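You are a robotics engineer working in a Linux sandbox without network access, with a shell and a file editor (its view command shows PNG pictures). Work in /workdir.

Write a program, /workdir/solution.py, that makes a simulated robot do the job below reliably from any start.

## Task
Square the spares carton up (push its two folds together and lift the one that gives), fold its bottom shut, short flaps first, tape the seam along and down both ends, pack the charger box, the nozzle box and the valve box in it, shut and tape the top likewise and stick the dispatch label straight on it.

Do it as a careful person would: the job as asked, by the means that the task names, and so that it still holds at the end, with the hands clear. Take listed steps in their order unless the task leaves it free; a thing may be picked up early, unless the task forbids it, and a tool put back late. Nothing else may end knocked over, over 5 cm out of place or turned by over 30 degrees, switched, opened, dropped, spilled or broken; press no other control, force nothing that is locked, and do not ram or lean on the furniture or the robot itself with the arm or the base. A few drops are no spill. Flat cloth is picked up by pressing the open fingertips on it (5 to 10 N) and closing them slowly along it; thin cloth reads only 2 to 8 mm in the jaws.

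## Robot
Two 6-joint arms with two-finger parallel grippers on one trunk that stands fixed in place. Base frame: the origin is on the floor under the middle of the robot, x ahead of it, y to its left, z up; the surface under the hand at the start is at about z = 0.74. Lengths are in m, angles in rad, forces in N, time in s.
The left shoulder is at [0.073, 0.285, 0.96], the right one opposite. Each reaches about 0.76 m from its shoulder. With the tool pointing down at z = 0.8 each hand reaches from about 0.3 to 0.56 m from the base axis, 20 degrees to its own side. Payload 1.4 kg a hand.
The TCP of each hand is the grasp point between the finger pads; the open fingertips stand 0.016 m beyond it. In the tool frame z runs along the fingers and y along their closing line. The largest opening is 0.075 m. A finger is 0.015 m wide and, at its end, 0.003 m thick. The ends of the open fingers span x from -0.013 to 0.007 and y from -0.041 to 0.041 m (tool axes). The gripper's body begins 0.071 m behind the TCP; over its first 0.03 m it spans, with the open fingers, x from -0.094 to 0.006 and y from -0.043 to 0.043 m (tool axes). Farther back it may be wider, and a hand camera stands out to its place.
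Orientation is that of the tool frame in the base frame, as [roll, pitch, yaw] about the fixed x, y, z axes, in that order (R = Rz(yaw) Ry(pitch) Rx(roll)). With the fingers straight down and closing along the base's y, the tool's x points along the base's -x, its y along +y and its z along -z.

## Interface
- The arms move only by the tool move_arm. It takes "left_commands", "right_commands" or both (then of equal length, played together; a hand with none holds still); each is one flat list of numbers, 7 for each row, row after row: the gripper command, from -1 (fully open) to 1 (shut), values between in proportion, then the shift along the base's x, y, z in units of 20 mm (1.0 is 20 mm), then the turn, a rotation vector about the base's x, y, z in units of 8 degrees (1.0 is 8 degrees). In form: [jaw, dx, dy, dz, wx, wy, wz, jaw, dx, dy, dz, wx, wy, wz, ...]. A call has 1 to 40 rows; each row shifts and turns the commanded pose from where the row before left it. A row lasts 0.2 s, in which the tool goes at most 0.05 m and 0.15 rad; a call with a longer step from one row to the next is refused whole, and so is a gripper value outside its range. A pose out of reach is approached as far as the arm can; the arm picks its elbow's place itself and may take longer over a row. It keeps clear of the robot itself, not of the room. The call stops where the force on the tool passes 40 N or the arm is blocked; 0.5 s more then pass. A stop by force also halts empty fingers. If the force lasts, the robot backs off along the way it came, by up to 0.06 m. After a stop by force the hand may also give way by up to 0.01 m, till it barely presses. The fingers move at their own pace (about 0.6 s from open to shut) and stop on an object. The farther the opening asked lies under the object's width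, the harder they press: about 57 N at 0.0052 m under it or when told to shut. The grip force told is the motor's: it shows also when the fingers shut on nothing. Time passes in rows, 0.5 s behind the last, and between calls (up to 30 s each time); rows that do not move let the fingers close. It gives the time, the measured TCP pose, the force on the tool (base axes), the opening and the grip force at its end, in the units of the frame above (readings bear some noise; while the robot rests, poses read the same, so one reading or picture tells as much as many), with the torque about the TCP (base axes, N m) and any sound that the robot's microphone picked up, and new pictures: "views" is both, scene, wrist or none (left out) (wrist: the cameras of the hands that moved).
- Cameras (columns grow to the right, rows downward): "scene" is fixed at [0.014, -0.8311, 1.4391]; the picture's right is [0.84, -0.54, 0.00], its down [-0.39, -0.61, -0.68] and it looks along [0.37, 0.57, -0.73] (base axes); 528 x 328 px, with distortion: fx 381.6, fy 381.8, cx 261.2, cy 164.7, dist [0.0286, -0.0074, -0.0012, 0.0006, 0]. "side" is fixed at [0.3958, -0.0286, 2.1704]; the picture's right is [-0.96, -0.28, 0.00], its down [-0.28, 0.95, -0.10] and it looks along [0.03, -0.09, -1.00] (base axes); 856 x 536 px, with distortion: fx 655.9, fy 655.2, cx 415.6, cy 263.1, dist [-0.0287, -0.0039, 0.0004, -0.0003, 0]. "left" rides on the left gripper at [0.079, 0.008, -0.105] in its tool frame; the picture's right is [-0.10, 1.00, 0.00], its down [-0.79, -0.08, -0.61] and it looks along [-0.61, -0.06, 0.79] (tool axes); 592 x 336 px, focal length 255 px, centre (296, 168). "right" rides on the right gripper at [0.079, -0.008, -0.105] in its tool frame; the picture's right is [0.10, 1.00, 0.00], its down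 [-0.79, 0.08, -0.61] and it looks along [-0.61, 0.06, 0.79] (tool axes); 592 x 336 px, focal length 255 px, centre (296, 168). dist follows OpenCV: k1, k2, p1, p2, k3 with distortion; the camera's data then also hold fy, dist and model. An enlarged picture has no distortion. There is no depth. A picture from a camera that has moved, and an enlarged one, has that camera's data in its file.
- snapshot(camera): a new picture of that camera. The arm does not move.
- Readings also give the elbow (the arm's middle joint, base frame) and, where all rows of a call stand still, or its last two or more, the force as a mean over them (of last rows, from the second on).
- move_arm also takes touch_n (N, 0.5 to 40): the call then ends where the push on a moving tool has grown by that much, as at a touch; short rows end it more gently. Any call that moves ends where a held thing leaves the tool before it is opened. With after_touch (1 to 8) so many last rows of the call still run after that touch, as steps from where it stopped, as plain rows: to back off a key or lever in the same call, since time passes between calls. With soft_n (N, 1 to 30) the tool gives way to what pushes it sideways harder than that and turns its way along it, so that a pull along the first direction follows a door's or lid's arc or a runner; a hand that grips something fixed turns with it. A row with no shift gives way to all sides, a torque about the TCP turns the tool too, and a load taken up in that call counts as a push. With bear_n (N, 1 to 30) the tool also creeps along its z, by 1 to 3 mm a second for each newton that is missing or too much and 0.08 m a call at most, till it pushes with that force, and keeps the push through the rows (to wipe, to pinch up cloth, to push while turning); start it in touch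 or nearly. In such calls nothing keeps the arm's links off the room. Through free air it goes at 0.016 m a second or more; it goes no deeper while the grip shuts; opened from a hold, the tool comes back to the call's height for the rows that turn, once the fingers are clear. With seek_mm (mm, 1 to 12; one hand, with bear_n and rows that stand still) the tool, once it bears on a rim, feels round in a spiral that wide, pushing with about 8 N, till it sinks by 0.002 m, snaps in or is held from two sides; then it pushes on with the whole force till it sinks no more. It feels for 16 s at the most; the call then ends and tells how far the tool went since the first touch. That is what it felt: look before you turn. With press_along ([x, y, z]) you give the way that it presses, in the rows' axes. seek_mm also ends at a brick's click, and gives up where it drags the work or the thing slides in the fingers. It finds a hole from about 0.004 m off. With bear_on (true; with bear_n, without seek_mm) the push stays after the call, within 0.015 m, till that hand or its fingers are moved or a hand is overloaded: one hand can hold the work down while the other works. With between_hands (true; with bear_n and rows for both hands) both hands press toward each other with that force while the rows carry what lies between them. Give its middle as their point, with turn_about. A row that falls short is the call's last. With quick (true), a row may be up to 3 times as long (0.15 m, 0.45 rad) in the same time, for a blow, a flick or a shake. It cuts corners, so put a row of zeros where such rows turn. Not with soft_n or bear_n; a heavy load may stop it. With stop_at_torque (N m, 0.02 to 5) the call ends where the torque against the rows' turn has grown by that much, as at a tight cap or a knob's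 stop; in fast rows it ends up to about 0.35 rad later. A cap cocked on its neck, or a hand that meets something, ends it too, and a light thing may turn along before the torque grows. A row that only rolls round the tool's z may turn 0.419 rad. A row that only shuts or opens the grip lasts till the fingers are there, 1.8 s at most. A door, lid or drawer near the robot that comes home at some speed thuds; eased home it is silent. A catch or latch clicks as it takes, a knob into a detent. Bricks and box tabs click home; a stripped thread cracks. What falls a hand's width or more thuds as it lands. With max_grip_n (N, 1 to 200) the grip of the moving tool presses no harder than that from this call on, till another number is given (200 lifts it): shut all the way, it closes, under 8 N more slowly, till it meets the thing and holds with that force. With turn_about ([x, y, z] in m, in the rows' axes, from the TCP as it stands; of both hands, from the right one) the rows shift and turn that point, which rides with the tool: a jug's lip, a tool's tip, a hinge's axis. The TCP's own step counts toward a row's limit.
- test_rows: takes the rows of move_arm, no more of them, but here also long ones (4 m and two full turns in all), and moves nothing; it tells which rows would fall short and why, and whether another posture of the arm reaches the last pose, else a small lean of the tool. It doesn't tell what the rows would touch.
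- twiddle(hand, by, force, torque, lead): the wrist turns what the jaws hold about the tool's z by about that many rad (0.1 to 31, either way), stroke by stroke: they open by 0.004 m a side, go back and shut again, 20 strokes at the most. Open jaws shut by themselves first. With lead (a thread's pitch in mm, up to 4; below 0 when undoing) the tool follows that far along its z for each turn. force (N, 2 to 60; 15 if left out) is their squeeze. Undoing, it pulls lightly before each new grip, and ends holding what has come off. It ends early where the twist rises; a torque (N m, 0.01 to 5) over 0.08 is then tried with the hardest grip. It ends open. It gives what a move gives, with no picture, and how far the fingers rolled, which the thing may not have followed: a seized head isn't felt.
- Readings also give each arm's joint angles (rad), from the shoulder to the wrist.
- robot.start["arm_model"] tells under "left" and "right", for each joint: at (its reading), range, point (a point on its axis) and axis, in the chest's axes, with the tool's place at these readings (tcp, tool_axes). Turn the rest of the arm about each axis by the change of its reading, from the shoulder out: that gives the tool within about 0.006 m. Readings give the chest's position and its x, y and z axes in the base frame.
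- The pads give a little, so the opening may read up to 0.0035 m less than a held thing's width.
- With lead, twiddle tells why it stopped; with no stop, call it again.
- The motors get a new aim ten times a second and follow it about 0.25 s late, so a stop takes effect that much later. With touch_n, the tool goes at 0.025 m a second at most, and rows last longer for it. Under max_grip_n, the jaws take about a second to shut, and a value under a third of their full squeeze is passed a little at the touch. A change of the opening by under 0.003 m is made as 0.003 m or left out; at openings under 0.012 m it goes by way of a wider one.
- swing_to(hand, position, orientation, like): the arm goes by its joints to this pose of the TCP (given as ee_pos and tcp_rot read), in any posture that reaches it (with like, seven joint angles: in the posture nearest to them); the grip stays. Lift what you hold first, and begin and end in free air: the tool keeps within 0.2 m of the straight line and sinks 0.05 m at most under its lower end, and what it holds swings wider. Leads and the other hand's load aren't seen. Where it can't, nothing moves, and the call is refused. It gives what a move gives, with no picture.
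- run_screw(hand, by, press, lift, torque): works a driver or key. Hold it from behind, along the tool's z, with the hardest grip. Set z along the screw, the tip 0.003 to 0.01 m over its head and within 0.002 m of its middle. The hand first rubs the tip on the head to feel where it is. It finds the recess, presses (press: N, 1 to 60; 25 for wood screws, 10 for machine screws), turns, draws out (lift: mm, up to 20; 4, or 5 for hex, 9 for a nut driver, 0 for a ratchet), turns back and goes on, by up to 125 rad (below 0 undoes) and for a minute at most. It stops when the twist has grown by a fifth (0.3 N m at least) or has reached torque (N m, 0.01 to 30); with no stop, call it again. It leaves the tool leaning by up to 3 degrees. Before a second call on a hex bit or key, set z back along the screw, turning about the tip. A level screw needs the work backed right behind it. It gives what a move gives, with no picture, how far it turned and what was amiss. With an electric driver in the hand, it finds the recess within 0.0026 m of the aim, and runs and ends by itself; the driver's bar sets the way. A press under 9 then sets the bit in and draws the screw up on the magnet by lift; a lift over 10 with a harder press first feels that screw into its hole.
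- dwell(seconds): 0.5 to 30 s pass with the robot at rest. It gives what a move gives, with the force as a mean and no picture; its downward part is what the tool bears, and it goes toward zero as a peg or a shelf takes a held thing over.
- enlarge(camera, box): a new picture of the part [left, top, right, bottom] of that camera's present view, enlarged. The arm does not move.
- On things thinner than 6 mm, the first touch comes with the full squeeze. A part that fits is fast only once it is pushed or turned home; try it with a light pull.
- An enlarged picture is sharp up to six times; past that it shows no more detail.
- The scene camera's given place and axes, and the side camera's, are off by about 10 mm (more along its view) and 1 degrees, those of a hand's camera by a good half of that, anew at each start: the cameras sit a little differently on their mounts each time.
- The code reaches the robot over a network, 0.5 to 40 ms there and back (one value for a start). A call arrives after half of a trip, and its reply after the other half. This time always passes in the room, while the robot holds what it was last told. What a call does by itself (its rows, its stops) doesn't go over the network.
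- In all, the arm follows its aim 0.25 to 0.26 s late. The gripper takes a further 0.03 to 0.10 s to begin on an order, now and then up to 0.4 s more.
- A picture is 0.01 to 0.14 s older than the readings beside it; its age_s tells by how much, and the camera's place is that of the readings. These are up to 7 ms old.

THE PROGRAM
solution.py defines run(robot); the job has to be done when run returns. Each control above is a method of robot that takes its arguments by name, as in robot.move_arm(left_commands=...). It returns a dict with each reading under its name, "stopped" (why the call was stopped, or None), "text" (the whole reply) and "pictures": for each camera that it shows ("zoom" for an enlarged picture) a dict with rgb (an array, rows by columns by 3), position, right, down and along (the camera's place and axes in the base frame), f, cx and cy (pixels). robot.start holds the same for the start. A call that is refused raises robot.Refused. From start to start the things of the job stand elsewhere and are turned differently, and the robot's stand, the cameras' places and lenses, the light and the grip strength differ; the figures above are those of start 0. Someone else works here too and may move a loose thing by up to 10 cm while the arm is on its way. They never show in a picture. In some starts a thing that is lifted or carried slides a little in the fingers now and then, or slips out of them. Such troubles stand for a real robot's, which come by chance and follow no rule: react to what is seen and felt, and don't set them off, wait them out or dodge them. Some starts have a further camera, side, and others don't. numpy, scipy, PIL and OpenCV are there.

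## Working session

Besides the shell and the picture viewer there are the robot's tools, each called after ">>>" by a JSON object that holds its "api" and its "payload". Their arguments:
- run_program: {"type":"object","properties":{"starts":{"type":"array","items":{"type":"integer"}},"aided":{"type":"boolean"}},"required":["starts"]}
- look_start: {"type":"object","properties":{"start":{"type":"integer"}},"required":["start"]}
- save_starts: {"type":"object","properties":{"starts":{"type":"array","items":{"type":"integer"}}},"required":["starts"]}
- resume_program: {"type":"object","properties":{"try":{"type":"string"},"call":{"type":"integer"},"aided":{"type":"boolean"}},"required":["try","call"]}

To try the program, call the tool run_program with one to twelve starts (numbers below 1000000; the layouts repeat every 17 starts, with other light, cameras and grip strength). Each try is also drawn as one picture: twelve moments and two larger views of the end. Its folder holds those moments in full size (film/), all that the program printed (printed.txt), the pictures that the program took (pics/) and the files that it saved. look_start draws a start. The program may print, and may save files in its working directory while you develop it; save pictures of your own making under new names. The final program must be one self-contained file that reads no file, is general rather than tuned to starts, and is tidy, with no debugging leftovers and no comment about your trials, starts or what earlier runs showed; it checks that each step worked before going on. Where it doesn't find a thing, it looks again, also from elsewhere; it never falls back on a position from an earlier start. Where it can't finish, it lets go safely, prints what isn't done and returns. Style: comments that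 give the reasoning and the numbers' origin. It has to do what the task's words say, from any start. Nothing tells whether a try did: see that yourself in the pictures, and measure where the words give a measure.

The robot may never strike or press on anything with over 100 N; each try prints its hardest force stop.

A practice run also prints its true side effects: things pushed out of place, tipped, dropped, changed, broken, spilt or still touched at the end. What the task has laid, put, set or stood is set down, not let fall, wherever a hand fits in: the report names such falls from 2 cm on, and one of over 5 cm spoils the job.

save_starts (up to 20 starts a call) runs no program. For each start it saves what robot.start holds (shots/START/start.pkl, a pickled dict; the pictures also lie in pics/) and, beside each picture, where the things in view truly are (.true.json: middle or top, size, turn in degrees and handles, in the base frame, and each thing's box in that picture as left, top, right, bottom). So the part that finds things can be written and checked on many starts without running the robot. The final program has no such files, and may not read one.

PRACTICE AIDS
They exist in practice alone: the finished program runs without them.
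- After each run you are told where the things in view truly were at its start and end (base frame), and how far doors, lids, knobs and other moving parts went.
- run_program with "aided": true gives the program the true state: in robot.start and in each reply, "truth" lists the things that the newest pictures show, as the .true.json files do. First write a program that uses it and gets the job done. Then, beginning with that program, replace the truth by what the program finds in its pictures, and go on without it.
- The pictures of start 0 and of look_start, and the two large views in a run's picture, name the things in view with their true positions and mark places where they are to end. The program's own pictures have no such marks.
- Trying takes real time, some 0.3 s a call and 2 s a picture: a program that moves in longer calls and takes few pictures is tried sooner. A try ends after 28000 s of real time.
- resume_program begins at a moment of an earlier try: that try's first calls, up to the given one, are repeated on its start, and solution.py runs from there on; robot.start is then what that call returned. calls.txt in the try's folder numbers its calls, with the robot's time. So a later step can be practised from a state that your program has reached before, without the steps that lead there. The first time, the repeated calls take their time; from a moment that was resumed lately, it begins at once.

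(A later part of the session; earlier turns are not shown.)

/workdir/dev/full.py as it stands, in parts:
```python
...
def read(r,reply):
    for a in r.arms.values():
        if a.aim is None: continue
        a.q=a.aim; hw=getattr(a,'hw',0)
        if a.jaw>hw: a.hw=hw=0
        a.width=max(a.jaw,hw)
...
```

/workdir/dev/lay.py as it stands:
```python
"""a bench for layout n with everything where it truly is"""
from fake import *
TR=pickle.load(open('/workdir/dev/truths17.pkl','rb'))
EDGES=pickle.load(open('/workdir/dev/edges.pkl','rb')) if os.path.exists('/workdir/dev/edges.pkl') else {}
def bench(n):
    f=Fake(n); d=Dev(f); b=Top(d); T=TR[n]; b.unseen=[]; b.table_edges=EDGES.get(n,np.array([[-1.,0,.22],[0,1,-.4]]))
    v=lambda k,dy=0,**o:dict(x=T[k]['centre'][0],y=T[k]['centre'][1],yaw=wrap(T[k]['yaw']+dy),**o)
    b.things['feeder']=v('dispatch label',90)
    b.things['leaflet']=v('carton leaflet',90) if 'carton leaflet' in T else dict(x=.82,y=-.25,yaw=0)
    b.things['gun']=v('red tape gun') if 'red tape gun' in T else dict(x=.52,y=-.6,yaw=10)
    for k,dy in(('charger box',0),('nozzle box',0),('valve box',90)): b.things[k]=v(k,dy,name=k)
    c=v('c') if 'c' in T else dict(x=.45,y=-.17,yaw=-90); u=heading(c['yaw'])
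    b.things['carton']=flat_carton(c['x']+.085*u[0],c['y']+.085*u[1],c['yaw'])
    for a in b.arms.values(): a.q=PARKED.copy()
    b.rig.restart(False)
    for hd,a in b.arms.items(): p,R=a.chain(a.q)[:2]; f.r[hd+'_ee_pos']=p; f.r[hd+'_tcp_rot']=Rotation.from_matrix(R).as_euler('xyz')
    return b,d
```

```bash
cd /workdir; cat src/i_pack.py; cat dev/full.py
```

```text
# ---------------------------------------------------------------------------------------------
# Turning the carton over, and packing it
# ---------------------------------------------------------------------------------------------

PIVOT = vec(0, -0.06, -0.02)    # where the upturned carton is taken between two fingertips: level with its centre of mass
FLOOR = TABLE + 2 * BOARD
BOX_GRIP = 16                   # N: enough for 0.3 kg; such light boxes give way from about 25 N
# The boxes' places across the carton: two side by side, and the third on top of the first.
# All go into the right part, to leave room for creasing the left flap.
SLOTS = (-0.036, 0.038, -0.026)


def box_grasp(name, slant, facing, off_centre=0.0):
    """Across the box's width, the fingers slanted along its length; off_centre is a share of that length.
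    They reach down to 8 mm above its bottom, so that it can slide a little without falling out."""
    length, _, height = BOXES[name][0]
    return new_grasp(vec(off_centre * length, 0, 0.008 + TIP - height / 2), turn(Y, -slant) @ frame(-Z, -facing * X))


def picking(values, grasp, twist, aside):
    """Waypoints down to a box on the table, from either end (twist). If the hand leans aside, the box tilts to fit the jaws."""
    block = box_block(values)
    axes = block.axes @ turn(Z, twist)
    way = Way(holding(grasp, block.centre, axes).p, axes @ turn(X, aside) @ grasp["tool"], min(2 * block.half[1] + 0.024, OPEN))
    return [way.back(0.05).shifted(Z * 0.02), way.back(0.025), way]


class Packer(Taper):
    """Turns the carton onto its taped bottom and fills it."""

    @staticmethod
    def swinging(carton, goal, hand, R):
        """One hand's waypoints for laying the carton down at goal: to the end wall, the squeeze, the swing, and away."""
        side = 1 if hand == "right" else -1
        first, last = carton.centre + carton.axes @ PIVOT, goal.centre - goal.axes @ PIVOT
        clear = TABLE + norm(PIVOT + vec(0, -WIDTH / 2 - BOARD, carton.foot))       # at this height its foot leaves the table

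        def way(pivot, held, gap, force=0.0, lift=0.0):
            outward = held.u * side
            return tip_at(pivot + outward * (LENGTH / 2 + BOARD + 0.003 + gap), turn(Z, held.yaw - carton.yaw) @ R, 0, Z * lift - outward * force)

        return [way(first + Z * 0.03, carton, 0.04), way(first, carton, 0.015), way(first, carton, 0, 1), way(first, carton, 0, 6),
                way(vec(*(first + 0.03 * carton.w)[:2], clear), carton, 0, 6, 0.7), way(vec(*last[:2], clear + 0.004), goal, 0, 6, 0.7),
                way(last, goal, 0, 6), way(last, goal, 0), way(last + Z * 0.02, goal, 0.04)]

    def lay_down(self):
        """Lift the carton between two fingertips near its front, so that it swings onto its back wall, open toward the robot."""
        def ease(hand, R):
            ways = self.swinging(carton, goal, hand, R)
            sweep = Block(carton.centre + carton.axes @ PIVOT, carton.axes, (LENGTH + 2 * BOARD, 0.36, 0.16))
            return min(self.comfort(hand, ways[:4], "carton", touched=[sweep]), self.comfort(hand, ways[4:], "carton"))

        def room(goal):
            return min(1, self.room(np.vstack([goal.points(), goal.points() + goal.w * 0.03 + Z * 0.04]), "carton") / 0.02)

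        carton, (x, y) = self.carton, self.spot()
        goals = [(abs(dx - 0.05) * 4 + abs(dy) * 4 + abs(yaw + 74) / 100, carton.but(x=x + dx, y=y + dy, yaw=yaw, lying=True, sealed=True, **dict.fromkeys(FLAPS, 0.0)))
                 for dx in (0.01, 0.03, 0.05, 0.07) for dy in (-0.03, 0, 0.03) for yaw in (-82, -74, -66)]
        (goal,), goal_ease = self.choose(lambda goal: min(room(goal), self.plan_rearing(goal)[0] + 0.3), goals)
        turns = {}
        for hand, toward in zip(HANDS, (0, 160)):
            (turns[hand],), hand_ease = self.choose(lambda R: ease(hand, R), hand_options(carton.yaw + toward, 46, 0, (20, 8, 45)))
            self.note("swing", hand, wrap(bearing(turns[hand][:, 2]) - carton.yaw), np.degrees(np.arccos(-turns[hand][2, 2])), hand_ease, goal.centre, goal.yaw, goal_ease, truth=False)
            self.require(hand_ease, "turn the carton over")
        for hand in HANDS:
            self.travel(hand, self.swinging(carton, goal, hand, turns[hand])[0])
        self.glance("carton", *HANDS)
        ways = {hand: self.swinging(self.carton, goal, hand, turns[hand]) for hand in HANDS}
        self.maybe = [self.carton.values, goal.values]
        for first, last, wait in ((1, 2, 0), (2, 4, 0.4), (4, 6, 1.5), (6, 7, 0.4)):
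            self.rig.move(speed=0.05, wait=wait, **{hand: way[first:last] for hand, way in ways.items()})
            self.note(" .", norm(self.arms["left"].tip() - self.arms["right"].tip()))
            if first == 1:
                self.rig.trim(*HANDS)
            elif abs(norm(self.arms["left"].tip() - self.arms["right"].tip()) - LENGTH - 0.012) > 0.02:
                raise Trouble("the carton is not between the fingertips")
        self.things["carton"] = goal.values
        self.rig.move(speed=0.05, **{hand: way[7:] for hand, way in ways.items()})
        self.see_carton()

    def entering(self, name, grasp, along, slant, facing, tilt, twist):
        """Waypoints from above the flaps down to the box's place. The hand is wider than a box, so it tilts toward the middle;
        the box then lands on an edge."""
        carton, across, (origin, axes) = self.carton, SLOTS[len(self.packed)], held(grasp)
        support = FLOOR + (BOXES[self.packed[0]][0][2] if len(self.packed) == 2 else 0)
        upright = turn(carton.w, -slant) @ frame(-Z, -facing * carton.u)
        R = turn(Z, twist) @ turn(carton.u, tilt * np.sign(across)) @ upright
        length, _, height = np.abs(carton.axes.T @ R @ axes) @ BOXES[name][0] / 2
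        middle = vec(*carton.centre[:2], support + height) + carton.u * min(along, LENGTH / 2 - 0.011 - length)
        way = Way(middle + carton.w * across - R @ origin, R, BOXES[name][0][1] + 0.009)
        above = Way(vec(*middle[:2] - 0.015 * carton.u[:2], carton.top[2] + FLAP + height + 0.03) - upright @ origin, upright, way.jaw)
        return [above] + [way.shifted(Z * h) for h in (0.13, 0.07, 0.02, 0)]

    def entries(self, name):
        """The ways of taking this box into the carton: (ease, hand, and the arguments of entering)."""
        found, walls = [], self.carton.blocks()
        for hand, slants, facings in (("right", range(8, 41, 8), (1, -1)), ("left", (32, 40, 48, 56), (1,))):
            for slant in slants:
                for facing in facings:
                    grasp = box_grasp(name, slant, facing)
                    options = [(tilt / 60 + abs(twist) / 60 + (0.06 - along) * 3, along, slant, facing, tilt, twist)
                               for along in (0.015, 0.03, 0.045, 0.06) for tilt in (4, 10, 16) for twist in (-8, 0, 8)]
                    entry, ease = self.choose(lambda *o: self.comfort(hand, self.entering(name, grasp, *o), "carton", name, touched=walls), options)
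                    found.append((ease, hand, entry))
        best = max(ease for ease, _, _ in found)
        return [entry for entry in found if entry[0] >= min(0.4, best)]

    def plan_box(self, values, entries):
        """The hand, the pick (grasp, twist, aside) and the entry that suit a box at this place best, and how well they do."""
        name, options = values["name"], {}
        for entry_ease, hand, entry in entries:
            for off, twist, aside in product((0, -8, 8, -16), (0, 180), (0, -12, 12)):
                key, cost = (hand, entry[1] + off, entry[2], twist, aside), (1 - entry_ease) / 3 + abs(off) / 40 + abs(aside) / 40
                if cost < options.get(key, (9,))[0]:
                    options[key] = cost, hand, (box_grasp(name, *key[1:3]), twist, aside), entry
        return self.choose(lambda hand, pick, _: self.comfort(hand, picking(values, *pick), name), list(options.values()))

    def plan_relay(self, name, entries):
        """The left hand's pick, a free place from which the box can be packed, and the twist to set it down with."""
        def putting(goal):
            return self.choose(lambda pick, twist: self.comfort("left", picking(goal, pick[0], twist, 0), name),
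                               [(1 - merit, pick, twist) for merit, pick in picks for twist in (0, 180)])

        def score(goal):
            rim = box_block(goal).spheres(0.015)[:, :3]
            room = min(self.room(rim, name), self.on_table(rim).min()) / 0.028
            if room < 1 or putting(goal)[1] < 0.3:
                return min(room, 1) - 9
            return min(self.plan_box(goal, entries)[1] / 0.7, 1)

        picks = []
        for skews, shares in (((0,), (0,)), ((-10, 0, 10), (-0.23, 0, 0.23))):      # askew or off centre only where there is little room
            for slant, end, aside, skew, share in product(range(-48, 61, 12), (0, 180), (-12, 0, 12), skews, shares):
                pick = box_grasp(name, slant, 1, share), end + skew, aside
                picks.append((self.comfort("left", picking(self.things[name], *pick), name) - abs(aside) / 60 - abs(skew) / 100 - abs(share) / 2, pick))
            picks = sorted(picks, key=lambda pair: -pair[0])[:8]
            if picks[0][0] > 0.4:
                break
        goals = [(np.hypot(x - 0.38, y - 0.02) + abs(yaw + 20) / 500, dict(name=name, x=x, y=y, yaw=yaw))
                 for x, y, yaw in product(np.arange(0.22, 0.6, 0.035), np.arange(-0.1, 0.25, 0.035), range(-100, 80, 30))]
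        (goal,), ease = self.choose(score, goals)
        (pick, twist), _ = putting(goal)
        return pick, goal, twist, min(ease, self.comfort("left", picking(self.things[name], *pick), name))

    def take_box(self, hand, name, pick):
        arm, (_, width, _), grasp = self.arms[hand], BOXES[name][0], pick[0]
        self.park(self.other(hand).name)
        self.travel(hand, picking(self.things[name], *pick)[0])
        self.glance(name, hand)
        _, near, way = picking(self.things[name], *pick)
        self.rig.move(speed=0.06, **{hand: near})
        self.rig.trim(hand)
        self.rig.move(speed=0.05, **{hand: way})
        self.note("take", arm.miss())
        if all(abs(self.rig.grip(hand, 0, BOX_GRIP) - width) > 0.008 for _ in range(2)):      # a box that lies askew needs time to turn
            raise Trouble(f"the {name} was missed")
        arm.cargo, arm.weight, arm.weight_at = Block(*held(grasp), BOXES[name][0]).spheres(0.018), 1.5, held(grasp)[0]
        self.taken = name, hand, self.things.pop(name), pick
        self.rig.move(speed=0.02, wait=0.6, **{hand: arm.here().shifted(Z * 0.01)})      # it settles in the jaws as it comes free
        self.rig.move(speed=0.06, **{hand: arm.here().shifted(Z * 0.05)})

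    def see_box(self, hand):
        name, _, _, (grasp, _, _) = self.taken
        return self.see_held(hand, grasp, lambda centre, axes: box_parts(name, centre, axes))

    def set_down(self, hand, ways):
        """Lower a box along these waypoints, let go of it once it bears, and leave by the same way."""
        arm, shut = self.arms[hand], [Way(way.p, way.R) for way in ways]
        try:
            self.rig.move(speed=0.07, **{hand: shut[:-1]})
            self.rig.trim(hand)
            # A push of 2.5 N carries the soft arm some 15 mm on, should the box hang higher than it seemed to.
            self.rig.move(speed=0.04, rate=5, wait=0.4, **{hand: Way(shut[-1].p, shut[-1].R, None, -Z * (arm.weight + 2.5))})
            self.note("down", arm.miss())
            if arm.miss()[2] > 0.018:
                raise Trouble("something is in the box's way")
            arm.let_go()
            self.rig.move(**{hand: Way(*arm.true()[:2])})
            self.rig.grip(hand, ways[-1].jaw)
            self.note("open", arm.tip() - shut[-1].p - shut[-1].R[:, 2] * TIP)
        finally:
            self.rig.move(speed=0.08, **{hand: [way for way in shut[-2:0:-1] if way.p[2] > arm.here().p[2]] + shut[:1]})
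        self.taken = None

    def put_box(self, hand, values, twist, aside=0):
        """Set the held box down on the table."""
        way = picking(values, self.taken[3][0], twist, aside)[-1]
        self.travel(hand, way.shifted(Z * 0.06, 0))
        way = picking(values, self.see_box(hand), twist, aside)[-1]
        self.set_down(hand, [way.shifted(Z * h) for h in (0.06, 0.015, 0)])
        self.things[values["name"]] = values

    def pack_box(self, name):
        """Put a box into the carton; if no grasp serves at both ends, the left hand first moves it to a better place."""
        self.straighten()
        self.refresh(name)
        entries = self.entries(name)
        (hand, pick, entry), ease = self.plan_box(self.things[name], entries)
        self.note("box", name, hand, np.array(entry), pick[1:], ease, truth=False)
        if ease < 0.3:
            pick, goal, twist, ease = self.plan_relay(name, entries)
            self.note("relay", goal["x"], goal["y"], goal["yaw"], pick[1:], ease, truth=False)
            self.require(ease, "move the " + name)
            self.take_box("left", name, pick)
            self.put_box("left", goal, twist)
            self.refresh(name)
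            (hand, pick, entry), ease = self.plan_box(self.things[name], entries)
            self.note("box", hand, np.array(entry), pick[1:], ease, truth=False)
        self.require(ease, "pack the " + name)
        self.take_box(hand, name, pick)
        self.travel(hand, self.entering(name, pick[0], *entry)[0], jaw=0)
        self.glance("carton", hand)
        self.set_down(hand, self.entering(name, self.see_box(hand), *entry))
        self.things[name] = dict(name=name, **{key: self.carton.values[key] for key in NEAR_SPREAD})
        if not self.check_in(name, hand):
            raise Trouble(f"the {name} does not show in the carton")

    def check_in(self, name, hand="right"):
        """Look down into the carton; a box counts as packed if a quarter of its top's area shows there in its paint."""
        carton, (size, paint) = self.carton, BOXES[name]
        grid = np.stack(np.meshgrid(np.arange(-0.112, 0.113, CELL), np.arange(-0.076, 0.077, CELL), [0]), -1).reshape(-1, 3)
        points = vec(*carton.centre[:2], FLOOR + 0.04) + grid @ carton.axes.T
        for count in (1, 3):
            for view in self.look(hand, points.mean(0) + 0.03 * carton.u, 0.32, count, (70, 85)):
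                view.screens = carton.blocks()
                area = sample(view.paint(paint), view.project(points[view.sees(points)])).sum() * CELL ** 2
                self.note("inside", name, area / size[0] / size[1], truth=False)
                if area > 0.25 * size[0] * size[1]:
                    del self.things[name]
                    self.fallen.discard(name)
                    self.packed.append(name)
                    return True
        return False
"""dry run of the whole job on layouts: the arms follow their aims, the cameras confirm what is believed"""
import sys; sys.path.insert(0,'/workdir/dev')
from lay import *
import h,io
def read(r,reply):
    for a in r.arms.values():
        if a.aim is None: continue
        a.q=a.aim; hw=getattr(a,'hw',0)
        if a.jaw>hw: a.hw=hw=0
        a.width=max(a.jaw,hw)
_read=Rig.read
Bench.refit=lambda *a,**k:True; Bench.snap=lambda *a:None; Bench.zooms=lambda *a:[]; h.dump=lambda *a,**k:None
Fake.dwell=lambda s,**k:dict(s.r,text='',stopped=None)
Bench.see_held=lambda s,h,g,p:g
_g=Rig.grip
def _grip(r,n,o,force=200):
    f=sys._getframe(1); c=f.f_code.co_name
    if o==0: r.arms[n].hw={'grip_gun':.021,'take_box':f.f_locals.get('width'),'take_label':0}.get(c,.003)
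    return _g(r,n,o,force)
Rig.grip=_grip
def _it(s):
    for hand,arm in s.arms.items(): o=s.carton.u*arm.side; s.look(hand,s.carton.centre+o*.1,.3,1,(25,40,55),o)
    return True
Taper.is_taped=_it
Labeller.see_label=lambda s,v,values,sup:values
def _shl(s): s.look("right",s.carton.top+Z*.07,0.24,2,(45,60,78),s.carton.u); return s.label
Labeller.see_held_label=_shl
def _la(s): s.park('left'); s.look('right',s.carton.top,.25,2,(60,78)); return 0
Labeller.label_angle=_la
def _ci(s,name,hand='right'): s.look(hand,s.carton.centre+.03*s.carton.u,.32,1,(70,85)); del s.things[name]; s.packed.append(name); return True
Packer.check_in=_ci
_sh=Squarer.shove
def shove(s,goal):
    ok=_sh(s,goal); s.note('shove',ok,vec(goal['x'],goal['y'],goal['yaw']))
    if ok: s.things['carton']=dict(goal)
    return ok
Squarer.shove=shove
Job.take_stock=lambda s:(_ for _ in ()).throw(SystemExit)
if __name__=='__main__':
  V='-v' in sys.argv
  for n in [int(a) for a in sys.argv[1:] if a.isdigit()] or range(17):
    Rig.read=_read; b,d=bench(n); Rig.read=read; d.f=io.StringIO(); t=time.time()
    try: b.work(b.next_step); left=b.finish()
    except SystemExit: left='STOPPED'
    except Exception: left=traceback.format_exc()[-700:]
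    L=[l.split('] ',1)[1].replace(' |  |','') for l in d.f.getvalue().split('\n') if l]
    print('==',n,left,'sim',round(d.robot.t),'cpu',round(time.time()-t))
    for l in L:
        low=[float(x) for x in re.findall(r'(?<![\[\d.-])(-?\d\.\d+)(?: \[[^\]]*\](?: -?\d+ -?[\d.]+)?)?\s*$',l.split('|')[0])] if l.startswith(('plan','pinch','anchor','box','relay','shift','swing','peel','lay')) else []
        if V and not l.startswith((' .','(')) or l.startswith(('trouble','shove','relay','bent','bring')) or any(x<.3 for x in low): print('   ',l[:190])
    sys.stdout.flush()
```

```bash
cd /workdir; python - <<'E'
s=open('dev/full.py').read()
s=s.replace("f=sys._getframe(1); c=f.f_code.co_name","f=sys._getframe(1); f=f.f_back if f.f_code.co_name=='<genexpr>' else f; c=f.f_code.co_name")
open('dev/full.py','w').write(s)
E
(timeout 500 python dev/full.py 12 > /tmp/f1.txt 2>&1 &) ; timeout 500 python dev/full.py 15 2>&1 | tail -8; sleep 20; cat /tmp/f1.txt | tail; dev/W - 6; cat solution.py
```

```text
== 15 [] sim 1057 cpu 53
    bent right 5 J4 ['let_back', 'unpinch']
    shifting -0.08 [0.423 0.    0.906] 1 1.0
    box nozzle box right [ 0.045 16.     1.    16.     0.   ] (180, 12) -5.833
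    relay 0.395 0.04 -10 (180, 0) 1
    shifting -0.08 [0.423 0.    0.906] 1 1.0
import sys; sys.path.insert(0,'/workdir/dev')
from h import *
def run(robot): whole(robot,None,6)
```

```bash
cd /workdir; cat /tmp/f1.txt | tail; cat solution.py; ls runs | tail -3; ps aux | grep python | head
```

```text
== 12 [] sim 1106 cpu 76
    bring [ 0.42  -0.28   0.747] -85 0.8
    shove True [  0.42  -0.28 -85.  ]
    bent right 5 J4 ['let_back', 'unpinch']
    shifting -0.11 [0.423 0.157 0.893] 1 1.0
    box nozzle box right [ 0.06 40.    1.   16.    8.  ] (180, 12) -6.523
    relay 0.36 0.04 -10 (180, 0) 1
    box valve box right [ 0.045 24.     1.     4.     0.   ] (180, -12) 0.232
    relay 0.36 0.005 -10 (170, -12) 0.458
    shifting -0.11 [0.423 0.157 0.893] 1 1.0
import sys; sys.path.insert(0,'/workdir/dev')
from h import *
def run(robot): whole(robot,None,6)
092_start2
092_start4
092_start5
agent    19272  0.0  0.0   4320  2644 ?        S    21:49   0:00 grep python
```

>>> {"api": "run_program", "payload": {"starts": [29,31,32,33,25,20], "aided": true}}

```text
start 29: the program ran to its end; ended at 1657 s after 1184 calls; force stops 0; side effects: none; picture: runs/093_start29/film.png
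truly, at the start (base frame, m): spares carton middle [0.416, -0.243, 0.742], turned -1.0 degrees; charger box middle [0.33, 0.023, 0.76], turned -151.0 degrees; spares carton inside top [0.416, -0.288, 0.828], turned -1.0 degrees; nozzle box middle [0.572, 0.191, 0.756], turned 147.0 degrees; valve box middle [0.483, -0.001, 0.758], turned 110.0 degrees; dispatch label middle [0.589, -0.006, 0.815], turned -79.0 degrees; spares carton left wall middle [0.381, -0.243, 0.749], turned to 2.0 degrees (shut 90.0, open 0.0); spares carton left bottom flap middle [0.38, -0.333, 0.749], turned to 0.0 degrees (shut 90.0, open 0.0); spares carton left top flap middle [0.382, -0.153, 0.749], turned to 0.0 degrees (shut 90.0, open 0.0); spares carton front bottom flap middle [0.415, -0.337, 0.742], turned to 0.0 degrees (shut 90.0, open 0.0); spares carton front top flap middle [0.417, -0.149, 0.742], turned to 0.0 degrees (shut 90.0, open 0.0); spares carton back wall middle [0.586, -0.245, 0.752], turned to 178.0 degrees (shut 90.0, open 0.0); spares carton back bottom flap middle [0.585, -0.339, 0.752], turned to 0.0 degrees (shut 90.0, open 0.0); spares carton back top flap middle [0.587, -0.151, 0.752], turned to 0.0 degrees (shut 90.0, open 0.0); spares carton right top flap middle [0.622, -0.155, 0.745], turned to -0.0 degrees (shut 90.0, open 0.0)
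truly, at the end (base frame, m): spares carton middle [0.471, -0.171, 0.792], turned -61.0 degrees; dispatch label middle [0.356, -0.236, 0.845], turned -151.0 degrees; spares carton back top flap middle [0.358, -0.237, 0.843], turned to 90.2 degrees (shut 90.0, open 0.0); spares carton back wall middle [0.32, -0.258, 0.792], turned to 90.8 degrees (shut 90.0, open 0.0); spares carton left top flap middle [0.358, -0.145, 0.839], turned to 89.9 degrees (shut 90.0, open 0.0); spares carton right top flap middle [0.433, -0.284, 0.839], turned to 89.9 degrees (shut 90.0, open 0.0); spares carton front top flap middle [0.433, -0.192, 0.843], turned to 90.2 degrees (shut 90.0, open 0.0); spares carton left wall middle [0.336, -0.108, 0.792], turned to 89.2 degrees (shut 90.0, open 0.0); spares carton right wall middle [0.454, -0.321, 0.792], turned to 89.2 degrees (shut 90.0, open 0.0); spares carton front bottom flap middle [0.433, -0.192, 0.742], turned to 90.0 degrees (shut 90.0, open 0.0)
truly, parts that move: spares carton left wall turns from 90 (shut) to 0 (open) degrees: 2 at the start, 2 to 135 on the way, 89.2 at the end; spares carton left bottom flap turns from 90 (shut) to 0 (open) degrees: 0 at the start, -0.4 to 159.3 on the way, 90.7 at the end; spares carton left top flap turns from 90 (shut) to 0 (open) degrees: 0 at the start, -0.1 to 152.6 on the way, 89.9 at the end; spares carton front bottom flap turns from 90 (shut) to 0 (open) degrees: 0 at the start, -5.3 to 90.3 on the way, 90 at the end; spares carton front top flap turns from 90 (shut) to 0 (open) degrees: 0 at the start, -9.7 to 90.3 on the way, 90.2 at the end; spares carton back wall turns from 90 (shut) to 0 (open) degrees: 178 at the start, 45 to 178 on the way, 90.8 at the end; spares carton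 back bottom flap turns from 90 (shut) to 0 (open) degrees: 0 at the start, -27.6 to 90.3 on the way, 90 at the end; spares carton back top flap turns from 90 (shut) to 0 (open) degrees: 0 at the start, -5 to 90.3 on the way, 90.2 at the end

start 31: the program ran to its end; ended at 1494 s after 1110 calls; force stops 0; side effects: none; picture: runs/093_start31/film.png
truly, at the start (base frame, m): spares carton middle [0.398, -0.179, 0.742], turned -57.0 degrees; charger box middle [0.344, 0.135, 0.76], turned -53.0 degrees; spares carton inside top [0.361, -0.204, 0.828], turned -57.0 degrees; nozzle box middle [0.465, 0.128, 0.756], turned -168.0 degrees; valve box middle [0.6, 0.209, 0.758], turned 57.0 degrees; dispatch label middle [0.582, 0.055, 0.815], turned -94.0 degrees; spares carton left bottom flap middle [0.304, -0.2, 0.749], turned to 0.0 degrees (shut 90.0, open 0.0); spares carton left wall middle [0.379, -0.15, 0.749], turned to 2.0 degrees (shut 90.0, open 0.0); spares carton front bottom flap middle [0.32, -0.231, 0.742], turned to 0.0 degrees (shut 90.0, open 0.0); spares carton left top flap middle [0.454, -0.1, 0.749], turned to 0.0 degrees (shut 90.0, open 0.0); spares carton front top flap middle [0.477, -0.128, 0.742], turned to 0.0 degrees (shut 90.0, open 0.0); spares carton back bottom flap middle [0.414, -0.373, 0.752], turned to 0.0 degrees (shut 90.0, open 0.0); spares carton back wall middle [0.492, -0.321, 0.752], turned to 178.0 degrees (shut 90.0, open 0.0); spares carton back top flap middle [0.57, -0.269, 0.752], turned to 0.0 degrees (shut 90.0, open 0.0); label feeder middle [0.608, 0.053, 0.777], turned -94.0 degrees
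truly, at the end (base frame, m): spares carton middle [0.457, -0.177, 0.792], turned -63.0 degrees; dispatch label middle [0.421, -0.203, 0.845], turned -153.0 degrees; spares carton back top flap middle [0.342, -0.239, 0.843], turned to 90.2 degrees (shut 90.0, open 0.0); spares carton back wall middle [0.303, -0.258, 0.792], turned to 90.6 degrees (shut 90.0, open 0.0); spares carton right top flap middle [0.416, -0.288, 0.839], turned to 90.0 degrees (shut 90.0, open 0.0); spares carton left top flap middle [0.344, -0.148, 0.836], turned to 94.8 degrees (shut 90.0, open 0.0); spares carton front top flap middle [0.419, -0.197, 0.843], turned to 90.2 degrees (shut 90.0, open 0.0); spares carton right wall middle [0.436, -0.326, 0.792], turned to 89.4 degrees (shut 90.0, open 0.0); spares carton left wall middle [0.324, -0.11, 0.792], turned to 89.4 degrees (shut 90.0, open 0.0)
truly, parts that move: spares carton left bottom flap turns from 90 (shut) to 0 (open) degrees: 0 at the start, 0 to 166.2 on the way, 95.6 at the end; spares carton left wall turns from 90 (shut) to 0 (open) degrees: 2 at the start, 2 to 135 on the way, 89.4 at the end; spares carton front bottom flap turns from 90 (shut) to 0 (open) degrees: 0 at the start, -4.9 to 90.4 on the way, 90 at the end; spares carton left top flap turns from 90 (shut) to 0 (open) degrees: 0 at the start, 0 to 160.6 on the way, 94.8 at the end; spares carton front top flap turns from 90 (shut) to 0 (open) degrees: 0 at the start, -10.1 to 90.3 on the way, 90.2 at the end; spares carton back bottom flap turns from 90 (shut) to 0 (open) degrees: 0 at the start, -29 to 90.3 on the way, 90 at the end; spares carton back wall turns from 90 (shut) to 0 (open) degrees: 178 at the start, 45 to 178 on the way, 90.6 at the end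; spares carton back top flap turns from 90 (shut) to 0 (open) degrees: 0 at the start, -5.1 to 90.3 on the way, 90.2 at the end

start 32: the program ran to its end; ended at 1387 s after 941 calls; force stops 0; side effects: none; picture: runs/093_start32/film.png
truly, at the start (base frame, m): spares carton middle [0.503, -0.178, 0.742], turned -77.0 degrees; charger box middle [0.349, 0.073, 0.76], turned -100.0 degrees; spares carton inside top [0.459, -0.188, 0.828], turned -77.0 degrees; nozzle box middle [0.549, 0.16, 0.756], turned 135.0 degrees; valve box middle [0.421, 0.191, 0.758], turned 83.0 degrees; dispatch label middle [0.661, 0.017, 0.815], turned -105.0 degrees; spares carton left bottom flap middle [0.407, -0.163, 0.749], turned to 0.0 degrees (shut 90.0, open 0.0); spares carton front bottom flap middle [0.411, -0.198, 0.742], turned to 0.0 degrees (shut 90.0, open 0.0); spares carton left wall middle [0.495, -0.143, 0.749], turned to 2.0 degrees (shut 90.0, open 0.0); spares carton back bottom flap middle [0.448, -0.364, 0.752], turned to 0.0 degrees (shut 90.0, open 0.0); spares carton back wall middle [0.54, -0.343, 0.752], turned to 178.0 degrees (shut 90.0, open 0.0); spares carton left top flap middle [0.583, -0.124, 0.749], turned to 0.0 degrees (shut 90.0, open 0.0); spares carton front top flap middle [0.594, -0.157, 0.742], turned to 0.0 degrees (shut 90.0, open 0.0); spares carton back top flap middle [0.632, -0.323, 0.752], turned to 0.0 degrees (shut 90.0, open 0.0)
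truly, at the end (base frame, m): spares carton middle [0.5, -0.161, 0.792], turned -63.0 degrees; charger box middle [0.399, -0.239, 0.766], turned 115.0 degrees; spares carton inside top [0.423, -0.201, 0.748], turned -63.0 degrees; nozzle box middle [0.485, -0.23, 0.763], turned 126.0 degrees; valve box middle [0.421, 0.191, 0.758], turned 83.0 degrees; dispatch label middle [0.661, 0.017, 0.815], turned -105.0 degrees; spares carton back top flap middle [0.349, -0.246, 0.886], turned to 0.2 degrees (shut 90.0, open 0.0); spares carton back wall middle [0.349, -0.246, 0.792], turned to 92.2 degrees (shut 90.0, open 0.0); spares carton left top flap middle [0.369, -0.096, 0.882], turned to 0.8 degrees (shut 90.0, open 0.0); spares carton right top flap middle [0.48, -0.312, 0.882], turned to 0.0 degrees (shut 90.0, open 0.0); spares carton back bottom flap middle [0.387, -0.226, 0.742], turned to 90.2 degrees (shut 90.0, open 0.0); spares carton left wall middle [0.369, -0.095, 0.792], turned to 87.8 degrees (shut 90.0, open 0.0); spares carton right wall middle [0.48, -0.312, 0.792], turned to 87.8 degrees (shut 90.0, open 0.0); spares carton front top flap middle [0.501, -0.161, 0.886], turned to -0.2 degrees (shut 90.0, open 0.0); spares carton right bottom flap middle [0.459, -0.275, 0.746], turned to 90.0 degrees (shut 90.0, open 0.0); spares carton left bottom flap middle [0.39, -0.133, 0.746], turned to 90.0 degrees (shut 90.0, open 0.0)
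truly, parts that move: spares carton left bottom flap turns from 90 (shut) to 0 (open) degrees: 0 at the start, 0 to 157.7 on the way, 90 at the end; spares carton front bottom flap turns from 90 (shut) to 0 (open) degrees: 0 at the start, -5.4 to 90.3 on the way, 90.2 at the end; spares carton left wall turns from 90 (shut) to 0 (open) degrees: 2 at the start, 2 to 135 on the way, 87.8 at the end; spares carton back bottom flap turns from 90 (shut) to 0 (open) degrees: 0 at the start, -7.3 to 90.3 on the way, 90.2 at the end; spares carton back wall turns from 90 (shut) to 0 (open) degrees: 178 at the start, 45 to 178 on the way, 92.2 at the end; spares carton left top flap turns from 90 (shut) to 0 (open) degrees: 0 at the start, 0 to 1.1 on the way, 0.8 at the end; spares carton front top flap turns from 90 (shut) to 0 (open) degrees: 0 at the start, -4.3 to 3.7 on the way, -0.2 at the end; spares carton back top flap turns from 90 (shut) to 0 (open) degrees: 0 at the start, -0.1 to 2.3 on the way, 0.2 at the end
pack_box: the valve box is not where it was
pack_box: the valve box is not where it was
pack_box: the valve box is not where it was
pack_box: the valve box is not where it was
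pack_box: the valve box is not where it was
pack_box: the valve box is not where it was

start 33: the program ran to its end; ended at 1435 s after 978 calls; force stops 0; side effects: none; picture: runs/093_start33/film.png
truly, at the start (base frame, m): spares carton middle [0.443, -0.134, 0.742], turned -79.0 degrees; charger box middle [0.685, 0.214, 0.76], turned 179.0 degrees; spares carton inside top [0.4, -0.142, 0.828], turned -79.0 degrees; nozzle box middle [0.485, 0.296, 0.756], turned 49.0 degrees; valve box middle [0.428, 0.122, 0.758], turned -2.0 degrees; dispatch label middle [0.629, 0.089, 0.815], turned -82.0 degrees; spares carton left bottom flap middle [0.348, -0.117, 0.749], turned to 0.0 degrees (shut 90.0, open 0.0); spares carton front bottom flap middle [0.351, -0.152, 0.742], turned to 0.0 degrees (shut 90.0, open 0.0); spares carton left wall middle [0.436, -0.099, 0.749], turned to 2.0 degrees (shut 90.0, open 0.0); spares carton back bottom flap middle [0.385, -0.319, 0.752], turned to 0.0 degrees (shut 90.0, open 0.0); spares carton left top flap middle [0.525, -0.082, 0.749], turned to 0.0 degrees (shut 90.0, open 0.0); spares carton front top flap middle [0.535, -0.115, 0.742], turned to 0.0 degrees (shut 90.0, open 0.0); spares carton back wall middle [0.477, -0.3, 0.752], turned to 178.0 degrees (shut 90.0, open 0.0); spares carton right bottom flap middle [0.395, -0.352, 0.745], turned to -0.0 degrees (shut 90.0, open 0.0); spares carton right wall middle [0.484, -0.335, 0.745], turned to 2.0 degrees (shut 90.0, open 0.0); spares carton back top flap middle [0.569, -0.282, 0.752], turned to 0.0 degrees (shut 90.0, open 0.0)
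truly, at the end (base frame, m): spares carton middle [0.5, -0.174, 0.792], turned -65.0 degrees; charger box middle [0.399, -0.245, 0.766], turned 117.0 degrees; nozzle box middle [0.485, 0.296, 0.756], turned 49.0 degrees; valve box middle [0.428, 0.122, 0.758], turned -2.0 degrees; dispatch label middle [0.629, 0.089, 0.815], turned -82.0 degrees; spares carton back top flap middle [0.346, -0.253, 0.886], turned to 0.5 degrees (shut 90.0, open 0.0); spares carton back wall middle [0.345, -0.253, 0.792], turned to 91.8 degrees (shut 90.0, open 0.0); spares carton right top flap middle [0.475, -0.323, 0.882], turned to 0.0 degrees (shut 90.0, open 0.0); spares carton left top flap middle [0.371, -0.104, 0.882], turned to 1.0 degrees (shut 90.0, open 0.0); spares carton right wall middle [0.475, -0.323, 0.792], turned to 88.2 degrees (shut 90.0, open 0.0); spares carton left wall middle [0.37, -0.103, 0.792], turned to 88.2 degrees (shut 90.0, open 0.0); spares carton front top flap middle [0.502, -0.173, 0.886], turned to -2.2 degrees (shut 90.0, open 0.0); spares carton right bottom flap middle [0.455, -0.285, 0.746], turned to 90.0 degrees (shut 90.0, open 0.0); spares carton left bottom flap middle [0.39, -0.142, 0.746], turned to 90.0 degrees (shut 90.0, open 0.0); spares carton front bottom flap middle [0.461, -0.192, 0.742], turned to 90.2 degrees (shut 90.0, open 0.0)
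truly, parts that move: spares carton left bottom flap turns from 90 (shut) to 0 (open) degrees: 0 at the start, -0.8 to 150.6 on the way, 90 at the end; spares carton front bottom flap turns from 90 (shut) to 0 (open) degrees: 0 at the start, -5.5 to 90.3 on the way, 90.2 at the end; spares carton left wall turns from 90 (shut) to 0 (open) degrees: 2 at the start, 2 to 135 on the way, 88.2 at the end; spares carton back bottom flap turns from 90 (shut) to 0 (open) degrees: 0 at the start, -16.9 to 90.3 on the way, 90.2 at the end; spares carton left top flap turns from 90 (shut) to 0 (open) degrees: 0 at the start, 0 to 1.9 on the way, 1 at the end; spares carton front top flap turns from 90 (shut) to 0 (open) degrees: 0 at the start, -8.1 to 3.9 on the way, -2.2 at the end; spares carton back wall turns from 90 (shut) to 0 (open) degrees: 178 at the start, 45 to 178 on the way, 91.8 at the end; spares carton right bottom flap turns from 90 (shut) to 0 (open) degrees: -0 at the start, -0 to 153.1 on the way, 90 at the end
seal: an arm fell short
pack_box: the charger box is not where it was
pack_box: the charger box is not where it was
pack_box: the charger box is not where it was
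pack_box: the charger box is not where it was
pack_box: the charger box is not where it was
pack_box: the nozzle box was moved

start 25: the program ran to its end; ended at 1659 s after 1170 calls; force stops 0; side effects: valve box was let fall 2 cm into its place; picture: runs/093_start25/film.png
truly, at the start (base frame, m): spares carton middle [0.292, -0.15, 0.742], turned -64.0 degrees; charger box middle [0.525, 0.242, 0.76], turned -161.0 degrees; spares carton inside top [0.252, -0.17, 0.828], turned -64.0 degrees; nozzle box middle [0.248, 0.149, 0.756], turned 68.0 degrees; valve box middle [0.347, 0.23, 0.758], turned 90.0 degrees; dispatch label middle [0.381, 0.084, 0.815], turned -86.0 degrees; spares carton left wall middle [0.277, -0.119, 0.749], turned to 2.0 degrees (shut 90.0, open 0.0); spares carton left top flap middle [0.358, -0.08, 0.749], turned to 0.0 degrees (shut 90.0, open 0.0); spares carton front top flap middle [0.377, -0.11, 0.742], turned to 0.0 degrees (shut 90.0, open 0.0); spares carton left bottom flap middle [0.196, -0.158, 0.749], turned to 0.0 degrees (shut 90.0, open 0.0); spares carton front bottom flap middle [0.208, -0.191, 0.742], turned to 0.0 degrees (shut 90.0, open 0.0); spares carton back wall middle [0.366, -0.303, 0.752], turned to 178.0 degrees (shut 90.0, open 0.0); spares carton back top flap middle [0.45, -0.263, 0.752], turned to 0.0 degrees (shut 90.0, open 0.0); spares carton back bottom flap middle [0.281, -0.344, 0.752], turned to 0.0 degrees (shut 90.0, open 0.0); label feeder middle [0.407, 0.086, 0.777], turned -86.0 degrees; carton leaflet middle [0.668, -0.138, 0.873], turned -80.0 degrees
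truly, at the end (base frame, m): spares carton middle [0.427, -0.171, 0.792], turned -62.0 degrees; charger box middle [0.339, -0.273, 0.767], turned 120.0 degrees; spares carton inside top [0.351, -0.212, 0.748], turned -62.0 degrees; nozzle box middle [0.395, -0.221, 0.762], turned -64.0 degrees; valve box middle [0.297, -0.175, 0.782], turned -153.0 degrees; dispatch label middle [0.381, 0.084, 0.815], turned -86.0 degrees; spares carton back top flap middle [0.276, -0.258, 0.886], turned to -1.3 degrees (shut 90.0, open 0.0); spares carton back wall middle [0.277, -0.258, 0.792], turned to 92.2 degrees (shut 90.0, open 0.0); spares carton right top flap middle [0.41, -0.323, 0.882], turned to -1.5 degrees (shut 90.0, open 0.0); spares carton left top flap middle [0.314, -0.14, 0.859], turned to 62.7 degrees (shut 90.0, open 0.0); spares carton back bottom flap middle [0.315, -0.238, 0.742], turned to 90.0 degrees (shut 90.0, open 0.0); spares carton front top flap middle [0.428, -0.171, 0.886], turned to -0.9 degrees (shut 90.0, open 0.0); spares carton right wall middle [0.409, -0.323, 0.792], turned to 87.8 degrees (shut 90.0, open 0.0); spares carton left wall middle [0.295, -0.107, 0.792], turned to 87.8 degrees (shut 90.0, open 0.0); spares carton right bottom flap middle [0.387, -0.285, 0.745], turned to 89.7 degrees (shut 90.0, open 0.0); spares carton left bottom flap middle [0.317, -0.144, 0.745], turned to 89.7 degrees (shut 90.0, open 0.0)
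truly, parts that move: spares carton left wall turns from 90 (shut) to 0 (open) degrees: 2 at the start, 2 to 135 on the way, 87.8 at the end; spares carton left top flap turns from 90 (shut) to 0 (open) degrees: 0 at the start, 0 to 104.9 on the way, 62.7 at the end; spares carton front top flap turns from 90 (shut) to 0 (open) degrees: 0 at the start, -13.4 to 5.2 on the way, -0.9 at the end; spares carton left bottom flap turns from 90 (shut) to 0 (open) degrees: 0 at the start, 0 to 164 on the way, 89.7 at the end; spares carton front bottom flap turns from 90 (shut) to 0 (open) degrees: 0 at the start, -5.1 to 90.5 on the way, 90 at the end; spares carton back wall turns from 90 (shut) to 0 (open) degrees: 178 at the start, 45 to 178 on the way, 92.2 at the end; spares carton back top flap turns from 90 (shut) to 0 (open) degrees: 0 at the start, -5.1 to 3.1 on the way, -1.3 at the end; spares carton back bottom flap turns from 90 (shut) to 0 (open) degrees: 0 at the start, -28.2 to 90.3 on the way, 90 at the end
shut: a move was stopped: stopped in row 2 (left hand): the arm was blocked; the commanded pose is now the measured one
shut: a move was stopped: stopped in row 2 (left hand): the arm was blocked; the commanded pose is now the measured one
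shut: a move was stopped: stopped in row 2 (left hand): the arm was blocked; the commanded pose is now the measured one
shut: a move was stopped: stopped in row 2 (left hand): the arm was blocked; the commanded pose is now the measured one
shut: a move was stopped: stopped in row 2 (left hand): the arm was blocked; the commanded pose is now the measured one
shut: a move was stopped: stopped in row 2 (left hand): the arm was blocked; the commanded pose is now the measured one

start 20: the program ran to its end; ended at 1562 s after 1160 calls; force stops 0; side effects: none; picture: runs/093_start20/film.png
truly, at the start (base frame, m): spares carton middle [0.511, -0.172, 0.742], turned -106.0 degrees; charger box middle [0.498, 0.296, 0.76], turned -161.0 degrees; spares carton inside top [0.468, -0.16, 0.828], turned -106.0 degrees; nozzle box middle [0.401, 0.066, 0.756], turned -152.0 degrees; valve box middle [0.604, 0.239, 0.758], turned -175.0 degrees; dispatch label middle [0.574, 0.115, 0.815], turned -123.0 degrees; spares carton left bottom flap middle [0.435, -0.113, 0.749], turned to 0.0 degrees (shut 90.0, open 0.0); spares carton front bottom flap middle [0.421, -0.146, 0.742], turned to 0.0 degrees (shut 90.0, open 0.0); spares carton back bottom flap middle [0.373, -0.309, 0.752], turned to 0.0 degrees (shut 90.0, open 0.0); spares carton left wall middle [0.521, -0.139, 0.749], turned to 2.0 degrees (shut 90.0, open 0.0); spares carton back wall middle [0.463, -0.335, 0.752], turned to 178.0 degrees (shut 90.0, open 0.0); spares carton left top flap middle [0.607, -0.164, 0.749], turned to 0.0 degrees (shut 90.0, open 0.0); spares carton front top flap middle [0.601, -0.199, 0.742], turned to 0.0 degrees (shut 90.0, open 0.0); spares carton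 back top flap middle [0.553, -0.362, 0.752], turned to 0.0 degrees (shut 90.0, open 0.0); label feeder middle [0.596, 0.101, 0.777], turned -123.0 degrees
truly, at the end (base frame, m): spares carton middle [0.497, -0.177, 0.792], turned -61.0 degrees; dispatch label middle [0.458, -0.2, 0.845], turned -152.0 degrees; spares carton back top flap middle [0.383, -0.241, 0.843], turned to 90.1 degrees (shut 90.0, open 0.0); spares carton back wall middle [0.345, -0.262, 0.792], turned to 90.7 degrees (shut 90.0, open 0.0); spares carton left top flap middle [0.384, -0.15, 0.834], turned to 96.4 degrees (shut 90.0, open 0.0); spares carton right top flap middle [0.459, -0.289, 0.839], turned to 89.9 degrees (shut 90.0, open 0.0); spares carton front top flap middle [0.459, -0.198, 0.843], turned to 90.2 degrees (shut 90.0, open 0.0); spares carton left wall middle [0.363, -0.113, 0.792], turned to 89.3 degrees (shut 90.0, open 0.0); spares carton right wall middle [0.48, -0.327, 0.792], turned to 89.3 degrees (shut 90.0, open 0.0)
truly, parts that move: spares carton left bottom flap turns from 90 (shut) to 0 (open) degrees: 0 at the start, 0 to 158.9 on the way, 91.9 at the end; spares carton front bottom flap turns from 90 (shut) to 0 (open) degrees: 0 at the start, -5 to 90.4 on the way, 90 at the end; spares carton back bottom flap turns from 90 (shut) to 0 (open) degrees: 0 at the start, -5.9 to 90.3 on the way, 90 at the end; spares carton left wall turns from 90 (shut) to 0 (open) degrees: 2 at the start, 2 to 135 on the way, 89.3 at the end; spares carton back wall turns from 90 (shut) to 0 (open) degrees: 178 at the start, 45 to 178 on the way, 90.7 at the end; spares carton left top flap turns from 90 (shut) to 0 (open) degrees: 0 at the start, -0.2 to 164.2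 on the way, 96.4 at the end; spares carton front top flap turns from 90 (shut) to 0 (open) degrees: 0 at the start, -8.2 to 90.3 on the way, 90.2 at the end; spares carton back top flap turns from 90 (shut) to 0 (open) degrees: 0 at the start, -4.7 to 90.3 on the way, 90.1 at the end
```

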